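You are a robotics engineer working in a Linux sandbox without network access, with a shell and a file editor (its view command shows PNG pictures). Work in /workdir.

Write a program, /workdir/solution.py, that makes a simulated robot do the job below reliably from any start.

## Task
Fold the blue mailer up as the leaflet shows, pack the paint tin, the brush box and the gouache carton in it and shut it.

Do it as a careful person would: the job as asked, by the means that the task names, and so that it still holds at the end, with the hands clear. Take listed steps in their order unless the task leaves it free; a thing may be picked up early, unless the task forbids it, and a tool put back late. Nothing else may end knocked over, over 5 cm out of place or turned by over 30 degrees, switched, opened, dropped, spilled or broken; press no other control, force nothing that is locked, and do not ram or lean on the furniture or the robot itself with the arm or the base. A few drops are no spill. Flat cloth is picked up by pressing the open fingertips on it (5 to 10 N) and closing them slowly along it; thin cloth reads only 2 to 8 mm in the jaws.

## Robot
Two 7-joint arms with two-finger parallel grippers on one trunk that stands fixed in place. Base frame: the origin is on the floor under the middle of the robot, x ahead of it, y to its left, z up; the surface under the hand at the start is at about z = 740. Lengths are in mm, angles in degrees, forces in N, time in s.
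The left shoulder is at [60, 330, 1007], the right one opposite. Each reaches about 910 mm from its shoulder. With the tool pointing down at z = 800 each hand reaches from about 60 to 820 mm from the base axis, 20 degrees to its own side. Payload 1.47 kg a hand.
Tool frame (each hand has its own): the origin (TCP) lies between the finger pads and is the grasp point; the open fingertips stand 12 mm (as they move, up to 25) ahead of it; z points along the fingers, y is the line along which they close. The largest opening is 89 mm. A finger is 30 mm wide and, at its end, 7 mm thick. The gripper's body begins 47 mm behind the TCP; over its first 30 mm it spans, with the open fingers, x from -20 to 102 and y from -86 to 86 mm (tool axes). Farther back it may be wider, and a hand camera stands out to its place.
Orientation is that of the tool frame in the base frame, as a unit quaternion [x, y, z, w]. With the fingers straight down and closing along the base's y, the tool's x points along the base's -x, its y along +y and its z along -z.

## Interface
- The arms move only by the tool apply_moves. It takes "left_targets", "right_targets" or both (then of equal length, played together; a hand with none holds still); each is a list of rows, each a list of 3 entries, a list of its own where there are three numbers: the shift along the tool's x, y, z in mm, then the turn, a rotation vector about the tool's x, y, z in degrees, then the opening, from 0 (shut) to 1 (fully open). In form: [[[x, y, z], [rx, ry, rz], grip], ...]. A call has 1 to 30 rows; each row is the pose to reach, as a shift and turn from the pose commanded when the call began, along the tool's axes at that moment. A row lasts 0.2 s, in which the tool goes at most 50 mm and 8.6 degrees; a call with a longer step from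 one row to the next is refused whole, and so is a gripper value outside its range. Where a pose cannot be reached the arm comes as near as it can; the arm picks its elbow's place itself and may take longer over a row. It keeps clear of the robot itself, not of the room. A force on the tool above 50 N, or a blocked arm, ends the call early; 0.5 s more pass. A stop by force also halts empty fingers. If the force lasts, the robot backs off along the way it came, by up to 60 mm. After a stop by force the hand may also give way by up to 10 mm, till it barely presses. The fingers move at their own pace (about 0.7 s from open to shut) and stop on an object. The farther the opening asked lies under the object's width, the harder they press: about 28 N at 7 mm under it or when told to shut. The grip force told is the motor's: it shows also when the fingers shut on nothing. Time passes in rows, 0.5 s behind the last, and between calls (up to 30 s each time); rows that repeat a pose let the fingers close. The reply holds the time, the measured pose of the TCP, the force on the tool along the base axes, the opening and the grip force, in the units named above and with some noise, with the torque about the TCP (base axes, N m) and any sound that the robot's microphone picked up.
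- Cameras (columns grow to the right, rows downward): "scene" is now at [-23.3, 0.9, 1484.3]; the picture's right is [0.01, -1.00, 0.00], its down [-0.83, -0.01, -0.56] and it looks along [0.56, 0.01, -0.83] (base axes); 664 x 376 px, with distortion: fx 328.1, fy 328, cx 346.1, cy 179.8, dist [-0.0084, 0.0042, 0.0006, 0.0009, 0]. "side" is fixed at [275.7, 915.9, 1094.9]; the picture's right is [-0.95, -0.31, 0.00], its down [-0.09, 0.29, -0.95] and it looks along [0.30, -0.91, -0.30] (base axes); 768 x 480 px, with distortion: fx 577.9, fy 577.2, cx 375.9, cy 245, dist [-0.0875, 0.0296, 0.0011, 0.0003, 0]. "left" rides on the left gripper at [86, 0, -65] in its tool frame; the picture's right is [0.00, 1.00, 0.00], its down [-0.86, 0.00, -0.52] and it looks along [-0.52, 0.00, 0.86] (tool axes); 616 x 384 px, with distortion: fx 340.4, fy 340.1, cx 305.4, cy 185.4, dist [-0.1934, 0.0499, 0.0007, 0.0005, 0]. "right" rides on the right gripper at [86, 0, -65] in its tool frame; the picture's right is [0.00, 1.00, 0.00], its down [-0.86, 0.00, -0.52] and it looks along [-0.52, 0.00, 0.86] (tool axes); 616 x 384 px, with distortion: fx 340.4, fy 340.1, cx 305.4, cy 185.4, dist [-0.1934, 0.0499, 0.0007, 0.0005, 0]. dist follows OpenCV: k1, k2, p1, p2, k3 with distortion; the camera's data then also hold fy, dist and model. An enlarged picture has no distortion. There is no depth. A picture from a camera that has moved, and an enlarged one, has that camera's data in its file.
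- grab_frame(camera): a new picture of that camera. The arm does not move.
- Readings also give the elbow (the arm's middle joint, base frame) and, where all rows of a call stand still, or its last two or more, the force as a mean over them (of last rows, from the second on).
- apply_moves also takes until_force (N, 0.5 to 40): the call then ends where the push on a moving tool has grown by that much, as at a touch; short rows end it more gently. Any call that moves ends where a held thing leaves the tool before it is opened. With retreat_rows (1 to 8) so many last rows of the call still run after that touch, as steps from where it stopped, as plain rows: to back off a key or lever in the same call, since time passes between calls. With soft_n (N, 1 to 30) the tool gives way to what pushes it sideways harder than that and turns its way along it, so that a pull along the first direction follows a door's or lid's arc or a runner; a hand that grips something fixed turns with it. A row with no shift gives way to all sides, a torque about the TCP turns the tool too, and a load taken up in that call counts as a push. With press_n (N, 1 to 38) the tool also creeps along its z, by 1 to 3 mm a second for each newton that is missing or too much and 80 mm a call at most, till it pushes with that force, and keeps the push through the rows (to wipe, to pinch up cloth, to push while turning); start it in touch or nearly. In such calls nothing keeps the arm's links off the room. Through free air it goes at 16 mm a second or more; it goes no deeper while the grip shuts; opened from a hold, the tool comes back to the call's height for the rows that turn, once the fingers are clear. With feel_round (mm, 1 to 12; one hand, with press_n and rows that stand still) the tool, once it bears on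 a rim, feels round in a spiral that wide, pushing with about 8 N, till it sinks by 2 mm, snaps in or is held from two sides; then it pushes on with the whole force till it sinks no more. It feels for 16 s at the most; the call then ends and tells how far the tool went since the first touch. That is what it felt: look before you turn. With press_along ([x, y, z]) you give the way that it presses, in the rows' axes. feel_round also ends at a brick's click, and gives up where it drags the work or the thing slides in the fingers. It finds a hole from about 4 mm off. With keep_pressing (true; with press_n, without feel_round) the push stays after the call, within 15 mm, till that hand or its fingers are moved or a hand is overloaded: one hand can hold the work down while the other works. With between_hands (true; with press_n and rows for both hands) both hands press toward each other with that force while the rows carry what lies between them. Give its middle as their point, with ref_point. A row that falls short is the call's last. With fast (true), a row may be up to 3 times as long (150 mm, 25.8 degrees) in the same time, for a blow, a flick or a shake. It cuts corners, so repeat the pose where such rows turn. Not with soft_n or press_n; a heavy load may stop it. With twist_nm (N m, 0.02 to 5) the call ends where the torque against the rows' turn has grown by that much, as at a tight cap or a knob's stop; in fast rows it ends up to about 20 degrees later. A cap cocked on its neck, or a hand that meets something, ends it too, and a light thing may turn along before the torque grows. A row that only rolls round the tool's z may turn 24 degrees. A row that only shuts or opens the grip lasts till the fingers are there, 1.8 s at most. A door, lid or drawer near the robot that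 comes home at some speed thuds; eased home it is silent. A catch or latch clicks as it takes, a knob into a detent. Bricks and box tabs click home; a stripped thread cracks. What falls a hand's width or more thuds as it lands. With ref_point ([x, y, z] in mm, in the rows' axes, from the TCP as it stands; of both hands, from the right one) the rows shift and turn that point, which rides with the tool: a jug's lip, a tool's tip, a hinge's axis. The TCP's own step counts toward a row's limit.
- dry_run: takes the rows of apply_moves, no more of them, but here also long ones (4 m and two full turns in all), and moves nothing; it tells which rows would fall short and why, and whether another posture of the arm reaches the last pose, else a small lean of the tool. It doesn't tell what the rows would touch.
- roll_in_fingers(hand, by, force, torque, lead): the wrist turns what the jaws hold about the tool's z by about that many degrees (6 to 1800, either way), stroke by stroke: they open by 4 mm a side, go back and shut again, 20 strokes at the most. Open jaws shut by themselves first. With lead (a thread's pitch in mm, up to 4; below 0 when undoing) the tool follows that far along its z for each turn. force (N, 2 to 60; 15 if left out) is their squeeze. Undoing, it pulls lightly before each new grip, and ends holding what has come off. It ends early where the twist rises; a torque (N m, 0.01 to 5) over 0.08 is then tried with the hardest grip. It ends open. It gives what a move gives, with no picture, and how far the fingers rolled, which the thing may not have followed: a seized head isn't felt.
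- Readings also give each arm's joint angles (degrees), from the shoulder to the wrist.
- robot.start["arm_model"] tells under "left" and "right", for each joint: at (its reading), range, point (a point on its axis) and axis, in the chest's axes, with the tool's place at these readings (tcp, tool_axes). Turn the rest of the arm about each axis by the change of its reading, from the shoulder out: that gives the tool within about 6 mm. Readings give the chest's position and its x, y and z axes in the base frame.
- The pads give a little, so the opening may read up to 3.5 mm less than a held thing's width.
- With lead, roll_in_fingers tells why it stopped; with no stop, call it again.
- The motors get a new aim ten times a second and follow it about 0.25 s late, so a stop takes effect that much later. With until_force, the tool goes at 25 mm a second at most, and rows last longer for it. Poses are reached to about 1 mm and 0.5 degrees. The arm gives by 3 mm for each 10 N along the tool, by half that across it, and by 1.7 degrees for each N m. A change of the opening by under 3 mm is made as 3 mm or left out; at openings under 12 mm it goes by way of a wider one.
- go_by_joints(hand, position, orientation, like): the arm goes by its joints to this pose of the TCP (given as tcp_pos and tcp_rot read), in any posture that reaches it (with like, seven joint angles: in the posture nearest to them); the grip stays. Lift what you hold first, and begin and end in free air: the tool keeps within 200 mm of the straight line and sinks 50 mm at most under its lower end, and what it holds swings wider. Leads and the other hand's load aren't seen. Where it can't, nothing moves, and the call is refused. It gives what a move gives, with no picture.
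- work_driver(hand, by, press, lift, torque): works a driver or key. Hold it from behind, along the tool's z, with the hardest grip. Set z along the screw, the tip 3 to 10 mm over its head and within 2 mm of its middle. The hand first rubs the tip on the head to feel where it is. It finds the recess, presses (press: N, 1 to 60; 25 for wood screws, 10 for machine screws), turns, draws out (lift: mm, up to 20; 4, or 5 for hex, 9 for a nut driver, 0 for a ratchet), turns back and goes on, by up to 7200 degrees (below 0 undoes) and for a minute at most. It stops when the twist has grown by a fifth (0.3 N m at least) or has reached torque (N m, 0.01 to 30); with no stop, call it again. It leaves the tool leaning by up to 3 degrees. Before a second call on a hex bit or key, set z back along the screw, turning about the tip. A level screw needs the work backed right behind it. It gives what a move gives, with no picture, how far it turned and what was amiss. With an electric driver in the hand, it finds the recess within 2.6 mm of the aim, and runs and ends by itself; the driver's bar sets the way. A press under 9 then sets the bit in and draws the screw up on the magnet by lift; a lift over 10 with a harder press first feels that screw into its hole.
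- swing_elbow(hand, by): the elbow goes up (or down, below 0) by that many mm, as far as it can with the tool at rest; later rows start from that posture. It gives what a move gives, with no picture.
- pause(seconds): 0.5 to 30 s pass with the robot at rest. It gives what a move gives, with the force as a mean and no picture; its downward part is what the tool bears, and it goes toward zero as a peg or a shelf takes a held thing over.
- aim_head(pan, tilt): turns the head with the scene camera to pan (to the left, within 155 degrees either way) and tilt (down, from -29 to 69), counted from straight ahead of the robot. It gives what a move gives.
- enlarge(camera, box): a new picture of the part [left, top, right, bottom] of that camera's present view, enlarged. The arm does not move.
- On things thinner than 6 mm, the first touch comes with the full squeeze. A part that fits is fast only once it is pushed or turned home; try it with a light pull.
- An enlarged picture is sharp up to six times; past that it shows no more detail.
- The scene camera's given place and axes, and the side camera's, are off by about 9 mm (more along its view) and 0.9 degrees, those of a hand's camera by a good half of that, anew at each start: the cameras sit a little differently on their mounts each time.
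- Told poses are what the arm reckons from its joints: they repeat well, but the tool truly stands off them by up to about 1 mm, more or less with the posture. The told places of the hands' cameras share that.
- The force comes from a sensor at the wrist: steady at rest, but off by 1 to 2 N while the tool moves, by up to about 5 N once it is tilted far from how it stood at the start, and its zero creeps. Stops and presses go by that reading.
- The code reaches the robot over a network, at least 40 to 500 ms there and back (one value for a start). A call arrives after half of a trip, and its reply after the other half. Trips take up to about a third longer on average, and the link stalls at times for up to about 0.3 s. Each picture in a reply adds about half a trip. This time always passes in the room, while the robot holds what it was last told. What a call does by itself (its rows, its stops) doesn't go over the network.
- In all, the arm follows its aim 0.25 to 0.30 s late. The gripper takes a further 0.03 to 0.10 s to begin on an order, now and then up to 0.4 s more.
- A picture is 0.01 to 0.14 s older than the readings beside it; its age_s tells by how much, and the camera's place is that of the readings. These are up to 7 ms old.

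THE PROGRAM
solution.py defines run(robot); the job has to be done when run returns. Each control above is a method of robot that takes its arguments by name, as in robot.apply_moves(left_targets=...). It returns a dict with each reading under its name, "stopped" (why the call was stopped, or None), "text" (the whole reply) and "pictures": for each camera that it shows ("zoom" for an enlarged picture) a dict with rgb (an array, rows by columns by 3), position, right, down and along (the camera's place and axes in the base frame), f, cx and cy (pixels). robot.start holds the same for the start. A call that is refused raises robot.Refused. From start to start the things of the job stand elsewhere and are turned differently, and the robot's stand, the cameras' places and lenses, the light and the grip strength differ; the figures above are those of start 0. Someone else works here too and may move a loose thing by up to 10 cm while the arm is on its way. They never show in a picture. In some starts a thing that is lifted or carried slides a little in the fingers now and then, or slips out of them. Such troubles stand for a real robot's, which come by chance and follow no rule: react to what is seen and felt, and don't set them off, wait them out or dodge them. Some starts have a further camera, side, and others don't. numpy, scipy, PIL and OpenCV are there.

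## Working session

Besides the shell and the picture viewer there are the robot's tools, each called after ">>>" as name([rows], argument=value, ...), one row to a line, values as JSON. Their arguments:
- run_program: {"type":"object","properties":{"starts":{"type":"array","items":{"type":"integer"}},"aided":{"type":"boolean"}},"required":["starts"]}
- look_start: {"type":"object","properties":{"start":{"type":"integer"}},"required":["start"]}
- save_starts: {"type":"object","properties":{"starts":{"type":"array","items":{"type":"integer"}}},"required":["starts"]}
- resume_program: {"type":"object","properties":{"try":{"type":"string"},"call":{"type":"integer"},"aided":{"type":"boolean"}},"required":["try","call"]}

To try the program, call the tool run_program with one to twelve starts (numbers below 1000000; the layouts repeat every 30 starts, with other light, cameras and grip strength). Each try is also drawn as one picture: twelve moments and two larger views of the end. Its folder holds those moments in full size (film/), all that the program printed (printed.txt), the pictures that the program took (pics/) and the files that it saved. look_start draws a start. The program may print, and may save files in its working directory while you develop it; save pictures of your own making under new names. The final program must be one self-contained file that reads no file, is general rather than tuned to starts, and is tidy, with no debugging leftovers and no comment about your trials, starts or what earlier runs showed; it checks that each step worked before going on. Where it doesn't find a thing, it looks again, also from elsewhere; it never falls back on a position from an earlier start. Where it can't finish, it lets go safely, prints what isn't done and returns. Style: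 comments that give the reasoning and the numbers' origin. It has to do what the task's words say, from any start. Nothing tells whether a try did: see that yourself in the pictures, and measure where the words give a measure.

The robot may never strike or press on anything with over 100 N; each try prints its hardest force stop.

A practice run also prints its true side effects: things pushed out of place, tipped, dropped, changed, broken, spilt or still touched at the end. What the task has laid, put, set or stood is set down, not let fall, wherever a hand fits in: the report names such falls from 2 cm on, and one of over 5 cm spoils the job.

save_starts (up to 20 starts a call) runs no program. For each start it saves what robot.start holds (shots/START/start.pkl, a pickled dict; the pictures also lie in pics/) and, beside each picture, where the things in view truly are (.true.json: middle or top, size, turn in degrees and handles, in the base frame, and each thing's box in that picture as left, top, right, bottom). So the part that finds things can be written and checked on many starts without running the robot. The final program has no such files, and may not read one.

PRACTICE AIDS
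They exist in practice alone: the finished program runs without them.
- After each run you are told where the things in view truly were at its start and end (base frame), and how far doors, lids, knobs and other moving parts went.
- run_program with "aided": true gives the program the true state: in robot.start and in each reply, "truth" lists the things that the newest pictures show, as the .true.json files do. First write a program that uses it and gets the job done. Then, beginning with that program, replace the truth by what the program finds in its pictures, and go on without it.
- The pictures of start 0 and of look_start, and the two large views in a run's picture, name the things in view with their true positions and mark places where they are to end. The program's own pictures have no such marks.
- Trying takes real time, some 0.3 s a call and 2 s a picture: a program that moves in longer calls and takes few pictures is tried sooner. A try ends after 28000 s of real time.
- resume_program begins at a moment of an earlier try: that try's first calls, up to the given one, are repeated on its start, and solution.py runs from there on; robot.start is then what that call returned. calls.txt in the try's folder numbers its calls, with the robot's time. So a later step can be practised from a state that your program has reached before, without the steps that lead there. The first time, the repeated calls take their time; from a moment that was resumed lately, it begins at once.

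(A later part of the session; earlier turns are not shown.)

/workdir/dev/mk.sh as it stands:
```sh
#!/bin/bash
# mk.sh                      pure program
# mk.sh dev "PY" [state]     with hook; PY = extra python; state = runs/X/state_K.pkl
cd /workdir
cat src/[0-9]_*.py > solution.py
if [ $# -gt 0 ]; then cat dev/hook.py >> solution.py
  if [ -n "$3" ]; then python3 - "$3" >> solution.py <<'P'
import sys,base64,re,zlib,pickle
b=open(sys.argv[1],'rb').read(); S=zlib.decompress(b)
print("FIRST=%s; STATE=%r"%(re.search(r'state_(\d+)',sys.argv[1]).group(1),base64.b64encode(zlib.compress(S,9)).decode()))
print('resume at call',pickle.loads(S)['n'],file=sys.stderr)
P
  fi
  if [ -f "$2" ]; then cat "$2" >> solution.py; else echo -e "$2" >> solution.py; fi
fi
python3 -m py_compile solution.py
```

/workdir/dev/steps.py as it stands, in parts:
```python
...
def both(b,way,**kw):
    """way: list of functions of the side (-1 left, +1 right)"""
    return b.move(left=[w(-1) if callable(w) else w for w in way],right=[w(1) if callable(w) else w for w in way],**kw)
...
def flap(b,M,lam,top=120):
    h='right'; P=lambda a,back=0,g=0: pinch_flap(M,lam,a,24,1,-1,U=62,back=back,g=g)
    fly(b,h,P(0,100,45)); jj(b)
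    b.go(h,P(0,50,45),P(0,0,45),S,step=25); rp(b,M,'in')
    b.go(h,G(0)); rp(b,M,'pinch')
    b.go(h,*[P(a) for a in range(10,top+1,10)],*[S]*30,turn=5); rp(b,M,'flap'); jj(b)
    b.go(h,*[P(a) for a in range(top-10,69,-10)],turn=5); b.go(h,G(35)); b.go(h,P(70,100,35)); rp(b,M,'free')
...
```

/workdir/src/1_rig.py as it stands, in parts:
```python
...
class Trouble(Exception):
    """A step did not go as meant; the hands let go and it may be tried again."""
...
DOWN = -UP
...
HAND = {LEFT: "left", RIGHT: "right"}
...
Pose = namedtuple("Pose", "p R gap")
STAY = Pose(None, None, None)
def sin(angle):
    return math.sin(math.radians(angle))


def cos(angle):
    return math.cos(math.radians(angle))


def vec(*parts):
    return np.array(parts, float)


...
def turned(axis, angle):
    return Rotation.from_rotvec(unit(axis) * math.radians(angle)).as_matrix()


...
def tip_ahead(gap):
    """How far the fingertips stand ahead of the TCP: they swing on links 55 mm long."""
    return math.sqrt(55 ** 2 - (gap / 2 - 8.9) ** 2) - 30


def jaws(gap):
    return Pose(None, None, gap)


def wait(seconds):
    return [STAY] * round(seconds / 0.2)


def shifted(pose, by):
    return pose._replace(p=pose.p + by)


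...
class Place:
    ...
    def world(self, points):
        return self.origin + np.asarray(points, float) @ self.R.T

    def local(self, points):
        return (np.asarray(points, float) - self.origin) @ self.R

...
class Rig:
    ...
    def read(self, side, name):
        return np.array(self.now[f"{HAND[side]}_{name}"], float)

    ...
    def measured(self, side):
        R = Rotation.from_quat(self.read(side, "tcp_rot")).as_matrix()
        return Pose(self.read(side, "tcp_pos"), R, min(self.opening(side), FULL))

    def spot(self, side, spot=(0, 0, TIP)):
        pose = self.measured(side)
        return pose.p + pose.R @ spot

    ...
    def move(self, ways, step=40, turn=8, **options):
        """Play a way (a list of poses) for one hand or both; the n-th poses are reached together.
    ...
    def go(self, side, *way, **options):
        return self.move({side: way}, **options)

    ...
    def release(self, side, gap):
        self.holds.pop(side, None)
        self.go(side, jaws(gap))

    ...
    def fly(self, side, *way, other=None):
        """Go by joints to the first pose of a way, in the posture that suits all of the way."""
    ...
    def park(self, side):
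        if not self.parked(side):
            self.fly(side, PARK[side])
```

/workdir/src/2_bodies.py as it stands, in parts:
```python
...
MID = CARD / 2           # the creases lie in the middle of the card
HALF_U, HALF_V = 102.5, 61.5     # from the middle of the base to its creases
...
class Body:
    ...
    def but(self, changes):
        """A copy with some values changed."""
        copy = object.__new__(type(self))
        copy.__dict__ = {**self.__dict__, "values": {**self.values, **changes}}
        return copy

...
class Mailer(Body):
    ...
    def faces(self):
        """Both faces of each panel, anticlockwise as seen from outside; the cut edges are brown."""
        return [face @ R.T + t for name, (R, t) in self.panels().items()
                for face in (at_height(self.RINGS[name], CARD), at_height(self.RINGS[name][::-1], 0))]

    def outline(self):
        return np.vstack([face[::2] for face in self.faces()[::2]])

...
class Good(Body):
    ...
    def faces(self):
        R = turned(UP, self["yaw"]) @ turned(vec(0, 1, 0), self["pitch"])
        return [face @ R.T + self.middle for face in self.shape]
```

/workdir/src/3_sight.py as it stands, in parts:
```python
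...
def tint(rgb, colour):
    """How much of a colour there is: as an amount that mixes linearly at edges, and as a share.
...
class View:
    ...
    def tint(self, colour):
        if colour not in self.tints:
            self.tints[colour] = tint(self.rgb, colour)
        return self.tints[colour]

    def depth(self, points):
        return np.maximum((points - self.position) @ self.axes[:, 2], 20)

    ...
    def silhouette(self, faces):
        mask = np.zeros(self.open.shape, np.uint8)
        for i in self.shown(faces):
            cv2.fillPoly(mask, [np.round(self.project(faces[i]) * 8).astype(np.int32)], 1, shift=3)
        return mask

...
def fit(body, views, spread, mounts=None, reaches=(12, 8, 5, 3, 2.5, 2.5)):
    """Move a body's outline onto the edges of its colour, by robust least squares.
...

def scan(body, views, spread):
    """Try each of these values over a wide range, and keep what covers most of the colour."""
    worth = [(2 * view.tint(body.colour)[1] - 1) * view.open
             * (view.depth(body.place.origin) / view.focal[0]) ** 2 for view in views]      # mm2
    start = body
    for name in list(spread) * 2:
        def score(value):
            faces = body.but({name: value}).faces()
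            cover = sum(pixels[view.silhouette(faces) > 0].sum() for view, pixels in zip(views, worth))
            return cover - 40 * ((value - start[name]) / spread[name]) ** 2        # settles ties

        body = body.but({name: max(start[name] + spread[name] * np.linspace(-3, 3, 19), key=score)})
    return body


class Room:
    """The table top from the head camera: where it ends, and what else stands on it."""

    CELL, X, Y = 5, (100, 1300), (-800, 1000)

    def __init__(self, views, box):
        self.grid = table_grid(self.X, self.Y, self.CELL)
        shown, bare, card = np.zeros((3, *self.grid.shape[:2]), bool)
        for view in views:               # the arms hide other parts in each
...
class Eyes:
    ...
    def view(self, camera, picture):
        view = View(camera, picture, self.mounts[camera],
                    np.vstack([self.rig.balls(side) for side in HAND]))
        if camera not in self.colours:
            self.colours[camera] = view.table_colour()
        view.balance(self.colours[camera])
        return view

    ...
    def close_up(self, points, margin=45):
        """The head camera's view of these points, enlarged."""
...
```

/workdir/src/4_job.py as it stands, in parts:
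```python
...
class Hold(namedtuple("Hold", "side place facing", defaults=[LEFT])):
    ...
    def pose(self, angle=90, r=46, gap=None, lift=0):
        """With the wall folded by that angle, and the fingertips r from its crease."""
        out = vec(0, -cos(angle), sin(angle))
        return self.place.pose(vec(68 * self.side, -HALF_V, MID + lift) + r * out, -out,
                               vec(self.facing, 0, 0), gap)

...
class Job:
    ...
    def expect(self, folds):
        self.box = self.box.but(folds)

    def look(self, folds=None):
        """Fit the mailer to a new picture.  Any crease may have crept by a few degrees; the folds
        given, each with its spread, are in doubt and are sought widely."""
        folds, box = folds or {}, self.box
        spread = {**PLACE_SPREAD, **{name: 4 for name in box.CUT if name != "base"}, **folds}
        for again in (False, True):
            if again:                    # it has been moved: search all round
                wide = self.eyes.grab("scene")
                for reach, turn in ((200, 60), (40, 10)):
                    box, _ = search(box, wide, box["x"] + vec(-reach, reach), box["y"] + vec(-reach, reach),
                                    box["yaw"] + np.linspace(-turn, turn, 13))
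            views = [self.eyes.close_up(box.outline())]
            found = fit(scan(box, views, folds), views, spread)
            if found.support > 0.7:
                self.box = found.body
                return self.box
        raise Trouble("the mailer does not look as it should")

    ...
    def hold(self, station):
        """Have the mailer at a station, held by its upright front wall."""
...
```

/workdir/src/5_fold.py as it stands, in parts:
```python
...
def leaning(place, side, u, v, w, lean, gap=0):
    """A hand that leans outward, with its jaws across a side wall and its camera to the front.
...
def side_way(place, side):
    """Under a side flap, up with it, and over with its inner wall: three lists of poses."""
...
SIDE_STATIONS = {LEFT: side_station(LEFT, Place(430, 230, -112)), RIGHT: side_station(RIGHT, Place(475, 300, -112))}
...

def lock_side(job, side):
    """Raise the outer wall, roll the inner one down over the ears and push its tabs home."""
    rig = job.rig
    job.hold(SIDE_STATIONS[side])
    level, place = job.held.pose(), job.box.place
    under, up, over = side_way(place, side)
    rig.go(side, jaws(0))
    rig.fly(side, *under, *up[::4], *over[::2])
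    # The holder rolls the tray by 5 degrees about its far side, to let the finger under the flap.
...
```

>>> resume_program(try="056_start0", call=135, aided=true)

```text
start 0: the program ran to its end; ended at 338 s after 20 calls; force stops 0; side effects: kit mailer front is still touched; picture: runs/061_start0/film.png
truly, at the start (base frame, mm): blue mailer middle [510.0, 226.0, 741.0], turned -120.0 degrees; paint tin middle [546.0, -226.0, 757.0], turned -57.0 degrees; blue mailer inside top [514.0, 224.0, 743.0], turned -120.0 degrees; brush box middle [480.0, -268.0, 757.0], turned -57.0 degrees; gouache carton middle [424.0, -304.0, 757.0], turned -57.0 degrees; blue mailer right front ear middle [365.0, 163.0, 741.0], turned to -0.0 degrees (shut 90.0, open 0.0); blue mailer right outer wall middle [441.0, 107.0, 741.0], turned to 0.0 degrees (shut 90.0, open 0.0); blue mailer right wall top middle [422.0, 74.0, 741.0], turned to 0.0 degrees (shut 90.0, open 0.0); blue mailer front wall middle [427.0, 274.0, 741.0], turned to 0.0 degrees (shut 90.0, open 0.0); goods board middle [487.0, -264.0, 744.0], turned -57.0 degrees; blue mailer right inner wall middle [404.0, 42.0, 741.0], turned to 0.0 degrees (shut 90.0, open 0.0); blue mailer right back ear middle [529.0, 69.0, 741.0], turned to 0.0 degrees (shut 90.0, open 0.0); blue mailer back wall middle [594.0, 178.0, 741.0], turned to -0.0 degrees (shut 90.0, open 0.0); blue mailer left front ear middle [492.0, 384.0, 741.0], turned to -0.0 degrees (shut 90.0, open 0.0); blue mailer left outer wall middle [579.0, 346.0, 741.0], turned to 0.0 degrees (shut 90.0, open 0.0); blue mailer right lid wing middle [617.0, 29.0, 741.0], turned to 0.0 degrees (shut 90.0, open 0.0)
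truly, at the end (base frame, mm): blue mailer middle [475.0, 301.0, 743.0], turned -112.0 degrees; paint tin middle [546.0, -226.0, 757.0], turned -57.0 degrees; blue mailer inside top [478.0, 300.0, 744.0], turned -112.0 degrees; brush box middle [480.0, -268.0, 757.0], turned -57.0 degrees; gouache carton middle [424.0, -304.0, 757.0], turned -57.0 degrees; blue mailer right wall top middle [437.0, 207.0, 812.0], turned to 78.9 degrees (shut 90.0, open 0.0); blue mailer left front ear middle [482.0, 411.0, 778.0], turned to 79.0 degrees (shut 90.0, open 0.0); blue mailer right inner wall middle [439.0, 211.0, 778.0], turned to 100.4 degrees (shut 90.0, open 0.0); blue mailer right outer wall middle [436.0, 205.0, 777.0], turned to 89.7 degrees (shut 90.0, open 0.0); blue mailer front wall middle [418.0, 324.0, 778.0], turned to 89.9 degrees (shut 90.0, open 0.0); blue mailer right front ear middle [406.0, 221.0, 776.0], turned to 89.6 degrees (shut 90.0, open 0.0); blue mailer right back ear middle [470.0, 195.0, 776.0], turned to 89.5 degrees (shut 90.0, open 0.0); blue mailer right lid wing middle [511.0, 158.0, 866.0], turned to 0.1 degrees (shut 90.0, open 0.0); blue mailer left back ear middle [547.0, 385.0, 778.0], turned to 80.1 degrees (shut 90.0, open 0.0); blue mailer left outer wall middle [526.0, 429.0, 744.0], turned to 0.2 degrees (shut 90.0, open 0.0); blue mailer lid middle [555.0, 268.0, 867.0], turned to -19.0 degrees (shut 90.0, open 0.0)
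truly, parts that move: blue mailer right front ear turns from 90 (shut) to 0 (open) degrees: -0 at the start, -0 to 90 on the way, 89.6 at the end; blue mailer right outer wall turns from 90 (shut) to 0 (open) degrees: 0 at the start, 0 to 90.4 on the way, 89.7 at the end; blue mailer right wall top turns from 90 (shut) to 0 (open) degrees: 0 at the start, 0 to 79.5 on the way, 78.9 at the end; blue mailer front wall turns from 90 (shut) to 0 (open) degrees: 0 at the start, 0 to 90 on the way, 89.9 at the end; blue mailer right inner wall turns from 90 (shut) to 0 (open) degrees: 0 at the start, 0 to 110.8 on the way, 100.4 at the end; blue mailer right back ear turns from 90 (shut) to 0 (open) degrees: 0 at the start, 0 to 90 on the way, 89.5 at the end; blue mailer back wall turns from 90 (shut) to 0 (open) degrees: -0 at the start, -0 to 87.8 on the way, 87.8 at the end; blue mailer left front ear turns from 90 (shut) to 0 (open) degrees: -0 at the start, -0 to 79 on the way, 79 at the end
sq [100.3 -13.9  25.5] [ 2.7 -0.5  3. ] 9.2 19.9 BW=84.1 90.2 69.2 110.8 u=96.2
relax [101.3 -14.   25.2] [ 1.  -0.3 -0.2] 9.2 12.3 BW=84.0 90.0 70.2 109.9 u=96.3
0 [100.  -14.1  24.7] [ 5.1 -0.7  4.9] 9.2 11.8 BW=84.0 90.3 70.3 109.7 u=96.2
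1 [ 99.2 -14.1  23.4] [ 5.6 -0.5  8.2] 9.7 12.7 BW=84.0 90.3 71.0 109.1 u=96.3
2 [ 98.9 -14.   23.2] [ 8.7 -0.9 13.3] 9.7 12.2 BW=84.0 90.3 71.4 108.6 u=96.1
3 [ 98.6 -13.9  22.5] [10.8 -0.8 16.7] 9.7 12.8 BW=84.0 90.4 77.1 103.1 u=96.2
4 [ 98.3 -13.6  19.4] [11.  -1.  17.2] 9.7 12.8 BW=84.0 90.3 78.4 101.8 u=96.2
   NOTE 138 heard: click, click
5 [ 97.8 -13.5  16.4] [ 9.8 -1.3 17.4] 9.7 12.5 BW=84.5 90.3 79.5 100.8 u=96.2
open [ 99.1 -14.7   4.3] [ 1.7 -0.2  1.3] 26.5 0.0 BW=87.8 89.7 78.9 100.4 u=95.1
up [ 98.6 -14.3  84.1] [ 0.3 -0.1 -0.1] 26.7 0.0 BW=87.8 89.7 78.9 100.4 u=95.1
== 0 x n=143 t=338 
The mailer is folded, packed and shut.
BW=88 FW=90 LBE=80 LFE=79 RBE=90 RFE=90 RIW=100 ROW=90 RWT=79 lid=-19
```

```bash
cd /workdir; sed -n 72,88p runs/040_start0/solution.py | cut -c1-240
```

```text
            args={}
            for h in P:
                p0,R0=s.cmd[h]
                args[h+'_targets']=[[[float(x) for x in R0.T@(p-p0)],[float(x) for x in rv(R0.T@R)],float(g)] for p,R,g in P[h][a:a+30]]
            s.last=s.r.apply_moves(**args,**kw)
            for h in P:
                p,R,g=P[h][min(a+30,N)-1]; s.cmd[h]=(p,R); s.grip[h]=g
            if s.last['stopped'] or 'press_n' in kw or 'soft_n' in kw:
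                if s.last['stopped']: print('   STOP',s.last['stopped'][:200]) if 'as much as was asked' not in s.last['stopped'] else None
                for h in P: s.sync(h)
                if s.last['stopped']: break
            for h in P:
                e=np.linalg.norm(s.pose(h)[0]-s.cmd[h][0]); ea=np.linalg.norm(rv(s.pose(h)[1].T@s.cmd[h][1]))
                if e>30 or ea>8 or (h+' hand out of reach') in s.last['text']:
                    print('   OFF',h,round(e),round(ea),[l for l in s.last['text'].split('\n') if not l.startswith(('left_','right_','chest','head','time'))],s.last[h+'_joint angles']); s.sync(h); raise SystemExit
            s.notes()
        return s.last
```

```bash
cd /workdir; python3 - <<'P'
s=open('src/5_fold.py').read()
a=s.index('def lock_side(job')
s=s[:a]+'''def roll_side(job, side):
    """Raise the outer wall and roll the inner one down over the ears; the hand ends astride both."""
    rig = job.rig
    level, place = job.held.pose(), job.box.place
    under, up, over = side_way(place, side)
    rig.go(side, jaws(0))
    rig.fly(side, *under, *up[::4], *over[::2])
    # The holder rolls the tray by 5 degrees about its far side, to let the finger under the flap.
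    roll, pivot = turned(place.R[:, 1], -5 * side), place.world((-side * HALF_U, 0, 0))
    rig.move({side: under[1:3], -side: [Pose(pivot + roll @ (level.p - pivot), roll @ level.R, None)]})
    rig.go(side, under[3], step=20)
    rig.go(-side, level)
    rig.go(side, *up, STAY, step=15)
    rig.go(side, *over[:-2], STAY, step=12)
    rig.go(side, over[-2], STAY, over[-1], STAY, step=8)


def recapture_side(job, side):
    """Come astride a wall that has sprung open again, along its outer face, and right it."""
    place, angle = job.box.place, job.box[f"{HAND[side]} outer wall"]

    def astride(a, r):
        along, outward = vec(side * cos(a), 0, sin(a)), vec(side * sin(a), 0, -cos(a))
        return place.pose((side * HALF_U, -15, MID) + r * along - 18 * outward, -along, vec(0, -1, 0), 60,
                          (0, 0, tip_ahead(60)))

    way = [astride(angle, 150), astride(angle, 85)] + [astride(a, 38) for a in np.linspace(angle, 88, 6)]
    job.rig.go(side, jaws(60))
    job.rig.fly(side, *way)
    job.rig.go(side, *way, leaning(place, side, 77, -15, 29, 0, 30), STAY, step=10)


def lock_side(job, side):
    """Fold a side wall double and push its tabs home in the base's slots."""
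    rig = job.rig
    job.hold(SIDE_STATIONS[side])
    panels = [f"{HAND[side]} {name}" for name in ("outer wall", "wall top", "inner wall")]
    flat, raised, curled, locked = (dict(zip(panels, folds))
                                    for folds in ((0, 0, 0), (50, 0, 0), (51, 48, 65), (90, 81, 99)))
    box = job.look({name: 8 for name in panels}, states=(flat, raised, curled, locked))
    (recapture_side if box[panels[2]] > 35 else roll_side)(job, side)
    astride, clicks = rig.told[side]._replace(gap=None), rig.clicks
    rig.go(side, jaws(30), STAY, jaws(18), STAY)
    for squeezes in ((8,), (4, 8), (4, 7)):
        # The double wall is 9.5 mm thick.  Squeezed, it has its tabs over the slots, and fingers
        # that slide down it then drag the inner wall home.
        for gap in squeezes:
            rig.go(side, jaws(gap), *wait(0.6))
        for _ in range(12):
            if box.place.local(rig.spot(side))[2] < 11 or rig.read(side, "force")[2] > 30:
                break
            rig.go(side, shifted(rig.told[side], 4 * DOWN), STAY, step=2)
        rig.go(side, rig.measured(side)._replace(gap=None), STAY, step=5)        # takes the load off
        if rig.clicks >= clicks + 2:
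            break
        rig.go(side, jaws(14), STAY, astride, step=8)
    rig.release(side, 27)
    rig.go(side, *(shifted(astride, box.place.R @ by) for by in ((0, 0, 60), (50 * side, -40, 110))))
    rig.park(side)
    job.expect({f"{HAND[side]} front ear": 90, f"{HAND[side]} back ear": 90, "back": 88})
    box = job.look({name: 5 for name in panels}, states=(curled, locked))
    if rig.clicks < clicks + 2 or box[panels[0]] < 80:
        raise Trouble("the tabs did not click home")
    job.front_at_rest = 90
'''
open('src/5_fold.py','w').write(s)

s=open('src/3_sight.py').read()
a=s.index('def scan(body'); b=s.index('class Room:')
s=s[:a]+'''def scan(body, view, spread, states):
    """Find what covers most of the colour: first among these states (sets of values), and then
    by trying each of the spread's values over a wide range."""
    worth = ((2 * view.tint(body.colour)[1] - 1) * view.open
             * (view.depth(body.place.origin) / view.focal[0]) ** 2)                    # mm2

    def cover(changes):
        return worth[view.silhouette(body.but(changes).faces()) > 0].sum()

    body = start = body.but(max(states, key=cover, default={}))
    for name in list(spread) * 2:
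        steps = np.linspace(-3, 3, 19)
        scores = [cover({name: start[name] + spread[name] * step}) - 40 * step ** 2 for step in steps]
        body = body.but({name: start[name] + spread[name] * steps[np.argmax(scores)]})
    return body


'''+s[b:]
open('src/3_sight.py','w').write(s)
s=open('src/4_job.py').read()
s=s.replace('''    def look(self, folds=None):''','''    def look(self, folds=None, states=()):''').replace('''are in doubt and are sought widely."""''','''are in doubt and are sought widely, about the likeliest of
        these states."""''').replace('''            views = [self.eyes.close_up(box.outline())]
            found = fit(scan(box, views, folds), views, spread)''','''            view = self.eyes.close_up(np.vstack([box.but(state).outline() for state in ({}, *states)]))
            found = fit(scan(box, view, folds, states), [view], spread)''')
open('src/4_job.py','w').write(s)
P
dev/mk.sh dev "FIRST=5; LAST=8; TRIES=2" runs/056_start0/state_5.pkl
```

```text
resume at call 123
```

>>> resume_program(try="056_start0", call=123, aided=true)

```text
start 0: the program ran to its end; ended at 436 s after 72 calls; force stops 0; side effects: none; picture: runs/062_start0/film.png
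truly, at the start (base frame, mm): blue mailer middle [510.0, 226.0, 741.0], turned -120.0 degrees; paint tin middle [546.0, -226.0, 757.0], turned -57.0 degrees; blue mailer inside top [514.0, 224.0, 743.0], turned -120.0 degrees; brush box middle [480.0, -268.0, 757.0], turned -57.0 degrees; gouache carton middle [424.0, -304.0, 757.0], turned -57.0 degrees; blue mailer right front ear middle [365.0, 163.0, 741.0], turned to -0.0 degrees (shut 90.0, open 0.0); blue mailer right outer wall middle [441.0, 107.0, 741.0], turned to 0.0 degrees (shut 90.0, open 0.0); blue mailer right wall top middle [422.0, 74.0, 741.0], turned to 0.0 degrees (shut 90.0, open 0.0); blue mailer front wall middle [427.0, 274.0, 741.0], turned to 0.0 degrees (shut 90.0, open 0.0); goods board middle [487.0, -264.0, 744.0], turned -57.0 degrees; blue mailer right inner wall middle [404.0, 42.0, 741.0], turned to 0.0 degrees (shut 90.0, open 0.0); blue mailer right back ear middle [529.0, 69.0, 741.0], turned to 0.0 degrees (shut 90.0, open 0.0); blue mailer back wall middle [594.0, 178.0, 741.0], turned to -0.0 degrees (shut 90.0, open 0.0); blue mailer left front ear middle [492.0, 384.0, 741.0], turned to -0.0 degrees (shut 90.0, open 0.0); blue mailer left outer wall middle [579.0, 346.0, 741.0], turned to 0.0 degrees (shut 90.0, open 0.0); blue mailer right lid wing middle [617.0, 29.0, 741.0], turned to 0.0 degrees (shut 90.0, open 0.0)
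truly, at the end (base frame, mm): blue mailer middle [441.0, 130.0, 741.0], turned -90.0 degrees; paint tin middle [546.0, -226.0, 757.0], turned -57.0 degrees; blue mailer inside top [445.0, 130.0, 743.0], turned -90.0 degrees; brush box middle [480.0, -268.0, 757.0], turned -57.0 degrees; gouache carton middle [424.0, -304.0, 757.0], turned -57.0 degrees; goods board middle [487.0, -264.0, 744.0], turned -57.0 degrees; blue mailer left wall top middle [441.0, 230.0, 811.0], turned to 81.1 degrees (shut 90.0, open 0.0); blue mailer left lid wing middle [556.0, 247.0, 842.0], turned to -1.4 degrees (shut 90.0, open 0.0); blue mailer left outer wall middle [441.0, 233.0, 776.0], turned to 89.7 degrees (shut 90.0, open 0.0); blue mailer left front ear middle [408.0, 230.0, 775.0], turned to 89.6 degrees (shut 90.0, open 0.0); blue mailer left inner wall middle [441.0, 226.0, 778.0], turned to 98.3 degrees (shut 90.0, open 0.0); blue mailer right lid wing middle [554.0, 11.0, 843.0], turned to 0.1 degrees (shut 90.0, open 0.0); blue mailer right wall top middle [441.0, 29.0, 811.0], turned to 79.0 degrees (shut 90.0, open 0.0); blue mailer right outer wall middle [441.0, 26.0, 776.0], turned to 89.7 degrees (shut 90.0, open 0.0); blue mailer right front ear middle [407.0, 30.0, 775.0], turned to 89.6 degrees (shut 90.0, open 0.0); blue mailer right inner wall middle [441.0, 33.0, 778.0], turned to 100.3 degrees (shut 90.0, open 0.0)
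truly, parts that move: blue mailer right front ear turns from 90 (shut) to 0 (open) degrees: -0 at the start, -0 to 138.6 on the way, 89.6 at the end; blue mailer right outer wall turns from 90 (shut) to 0 (open) degrees: 0 at the start, 0 to 90.4 on the way, 89.7 at the end; blue mailer right wall top turns from 90 (shut) to 0 (open) degrees: 0 at the start, 0 to 87.9 on the way, 79 at the end; blue mailer front wall turns from 90 (shut) to 0 (open) degrees: 0 at the start, 0 to 89.8 on the way, 89.8 at the end; blue mailer right inner wall turns from 90 (shut) to 0 (open) degrees: 0 at the start, 0 to 108.2 on the way, 100.3 at the end; blue mailer right back ear turns from 90 (shut) to 0 (open) degrees: 0 at the start, -27.8 to 142.2 on the way, 89.6 at the end; blue mailer back wall turns from 90 (shut) to 0 (open) degrees: -0 at the start, -0 to 89.3 on the way, 88.9 at the end; blue mailer left front ear turns from 90 (shut) to 0 (open) degrees: -0 at the start, -0 to 89.6 on the way, 89.6 at the end
   fit 124 s0.97 (479,301,-112) e(4,1,-0)t1 RBE=95/84 ROW=-2/0? RWT=0/-0? RIW=3/-0?
   NOTE 139 heard: click, click
   fit 146 s0.95 (477,299,-112) e(3,-1,-0)t1 ROW=92/90? RWT=81/79? RIW=99/100
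== 5 king the right side wall n=146 t=333 
   fit 148 s0.94 (432,230,-112) e(3,-0,0)t1
   fit 153 s0.97 (432,230,-112) e(2,-0,0) front=90/90
   fit 156 s1.00 (433,231,-112) e(3,1,0)
   fit 160 s0.97 (434,231,-112) e(4,2,0)t1
   fit 161 s0.98 (434,231,-112) e(4,2,0)t1 LOW=-1/0? LWT=1/-0? LIW=0/-0?
   NOTE 174 heard: click, click
   fit 181 s0.86 (435,230,-111) e(5,2,1)t1 LOW=91/90? LWT=81/81? LIW=99/98
== 6 cking the left side wall n=181 t=405 
   fit 183 s0.93 (444,131,-89) e(3,2,1)t1
   fit 184 s0.92 (444,131,-90) e(3,2,0)t1 lid=-18/-19
   fit 195 s0.92 (444,131,-90) e(3,1,-0) lid=-56/-57? flap=-2/-1? LW=-2/-1 RW=-4/0
== 7 opening the lid wide n=195 t=436 
The mailer is folded, packed and shut.
BW=89 FW=90 LBE=90 LFE=90 LIW=98 LOW=90 LWT=81 RBE=90 RFE=90 RIW=100 ROW=90 RWT=79 lid=-57
```

```bash
cd /workdir; cat $(ls -d runs/*/ | tail -1)trace.txt | sed 's/L[BF]E=[0-9]* //g; s/R[BF]E=[0-9]* //g' | grep -E "g[0-9]{1,2} \|.*W" | awk 'NR>7' | cut -c1-170 | grep -E " g(9|10|11|12|13|14|15|16|17|18|19|2[0-9]) "
```

```text
133 apply 313s |l -65,-64,47 F2,1,1 g3 |r 98,-15,25 F-2,-1,-0 g22 | BW=84 FW=88 RIW=81 ROW=89 RWT=86 @3,-3,3 0 t1
134 apply 315s |l -67,-65,47 F-4,0,-0 g3 |r 100,-14,25 F5,-0,2 g10 | BW=84 FW=88 RIW=108 ROW=90 RWT=72 @1,-2,3 0 t1
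135 apply 317s |l -67,-65,47 F-4,0,-1 g3 |r 100,-14,24 F7,-1,6 g10 | BW=84 FW=88 RIW=108 ROW=90 RWT=72 @-0,-3,3 0 t1
136 apply 318s |l -68,-65,47 F-5,0,-2 g3 |r 99,-14,23 F9,-1,10 g10 | BW=84 FW=89 RIW=107 ROW=90 RWT=73 @-1,-2,3 0 t1
137 apply 320s |l -68,-65,47 F-6,0,-3 g3 |r 99,-14,23 F12,-2,16 g10 | BW=84 FW=89 RIW=106 ROW=90 RWT=74 @-2,-2,3 0 t1
138 apply 321s |l -69,-65,47 F-6,0,-3 g3 |r 98,-14,21 F14,-1,18 g10 | BW=84 FW=89 RIW=102 ROW=90 RWT=79 @-2,-2,3 0 t1
139 apply 322s |l -69,-65,47 F-6,0,-2 g3 |r 98,-14,18 F12,-1,18 g10 | BW=84 FW=89 RIW=101 ROW=90 RWT=80 @-2,-2,3 0 t1
140 apply 324s |l -69,-65,47 F-7,1,-2 g3 |r 98,-13,13 F13,-1,19 g10 | BW=86 FW=89 RIW=101 ROW=90 RWT=80 @-2,-2,3 0 t1
141 apply 325s |l -69,-65,47 F-7,0,-2 g3 |r 98,-13,9 F12,-1,18 g10 | BW=86 FW=89 RIW=101 ROW=90 RWT=80 @-3,-3,3 0 t1
142 apply 327s |l -68,-65,47 F-3,1,-1 g3 |r 99,-13,9 F4,-0,2 g10 | BW=87 FW=89 RIW=101 ROW=90 RWT=80 @-0,-3,3 1 t1
143 apply 328s |l -65,-64,47 F0,0,-0 g3 |r 99,-13,9 F0,-0,-0 g26 | BW=88 FW=89 RIW=100 ROW=90 RWT=79 @2,-4,2 0 t1
144 apply 330s |l -65,-64,47 F0,0,-0 g3 |r 149,-54,135 F0,0,-0 g27 | BW=88 FW=89 RIW=100 ROW=90 RWT=79 @2,-4,3 0 t1
154 go_by 350s |r 67,-62,136 F0,-0,-1 g26 | BW=88 FW=90 RIW=100 ROW=90 RWT=79 lid=-19 @0,-2,1 -0
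170 apply 385s |l -95,-16,25 F8,-1,3 g21 |r 68,-64,48 F-8,1,-4 g3 | FW=89 LIW=81 LOW=89 LWT=85 RIW=100 ROW=90 RWT=79 @0,-3,3 -0 t1
171 apply 386s |l -98,-15,26 F4,0,3 g12 |r 69,-64,48 F-4,1,-3 g3 | FW=89 LIW=108 LOW=90 LWT=69 RIW=100 ROW=90 RWT=79 @2,-2,3 -0 t1
172 apply 388s |l -98,-15,25 F4,-3,9 g10 |r 69,-64,47 F-5,1,-4 g3 | FW=89 LIW=110 LOW=90 LWT=69 RIW=100 ROW=90 RWT=79 @2,-2,3 -0 t1
173 apply 389s |l -98,-14,23 F5,-2,12 g10 |r 69,-64,47 F-6,1,-5 g3 | FW=89 LIW=110 LOW=90 LWT=69 RIW=100 ROW=90 RWT=79 @2,-2,3 -0 t1
174 apply 390s |l -98,-13,17 F5,-1,9 g10 |r 69,-63,47 F-5,1,-4 g3 | FW=89 LIW=100 LOW=90 LWT=80 RIW=100 ROW=90 RWT=79 @3,-2,3 -0 t1
175 apply 392s |l -98,-13,14 F6,-0,9 g9 |r 69,-64,47 F-5,1,-4 g3 | FW=90 LIW=100 LOW=90 LWT=81 RIW=100 ROW=90 RWT=79 @3,-2,3 -0 t1
176 apply 393s |l -98,-13,10 F5,0,9 g9 |r 69,-64,47 F-5,1,-4 g3 | FW=90 LIW=99 LOW=90 LWT=81 RIW=100 ROW=90 RWT=79 @3,-2,3 -0 t1
177 apply 395s |l -97,-13,10 F3,-1,2 g9 |r 70,-64,48 F-3,1,-2 g3 | FW=90 LIW=99 LOW=90 LWT=81 RIW=100 ROW=90 RWT=79 @4,-3,3 -0 t1
178 apply 396s |l -99,-13,10 F0,0,0 g27 |r 70,-64,48 F0,-0,-1 g3 | FW=90 LIW=98 LOW=90 LWT=81 RIW=100 ROW=90 RWT=79 @4,-2,3 -0 t1
179 apply 399s |l -148,-54,135 F0,0,0 g27 |r 70,-64,48 F0,-0,-1 g3 | FW=90 LIW=98 LOW=90 LWT=81 RIW=100 ROW=90 RWT=79 @4,-2,3 -0 t1
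```

```bash
cd /workdir; ls; ls src dev; wc -l src/*; cat dev/mk.sh; ls runs | tail -8
```

```text
__pycache__
dev
pics
runs
shots
solution.py
src
start0
view
dev:
base.py
e1.py
e10.py
e11.py
e12.py
e13.py
e2.py
e3.py
e4.py
e5.py
e6.py
e7.py
e8.py
e9.py
fake.py
fitk.py
hook.py
kin.py
lay.py
lib.py
mk.sh
mont.py
out.sh
rect.py
rf.py
steps.py
summ.py
t1.py
t10.py
t11.py
t12.py
t13.py
t14.py
t15.py
t16.py
t2.py
t3.py
t4.py
t5.py
t6.py
t7.py
t8.py
t9.py
v1.py
vl.py
x1.py

src:
1_rig.py
2_bodies.py
3_sight.py
4_job.py
5_fold.py
6_pack.py
  450 src/1_rig.py
  142 src/2_bodies.py
  358 src/3_sight.py
  194 src/4_job.py
  330 src/5_fold.py
  295 src/6_pack.py
 1769 total
#!/bin/bash
# mk.sh                      pure program
# mk.sh dev "PY" [state]     with hook; PY = extra python; state = runs/X/state_K.pkl
cd /workdir
cat src/[0-9]_*.py > solution.py
if [ $# -gt 0 ]; then cat dev/hook.py >> solution.py
  if [ -n "$3" ]; then python3 - "$3" >> solution.py <<'P'
import sys,base64,re,zlib,pickle
b=open(sys.argv[1],'rb').read(); S=zlib.decompress(b)
print("FIRST=%s; STATE=%r"%(re.search(r'state_(\d+)',sys.argv[1]).group(1),base64.b64encode(zlib.compress(S,9)).decode()))
print('resume at call',pickle.loads(S)['n'],file=sys.stderr)
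P
  fi
  if [ -f "$2" ]; then cat "$2" >> solution.py; else echo -e "$2" >> solution.py; fi
fi
python3 -m py_compile solution.py
055_start0
056_start0
057_start0
058_start0
059_start0
060_start0
061_start0
062_start0
```

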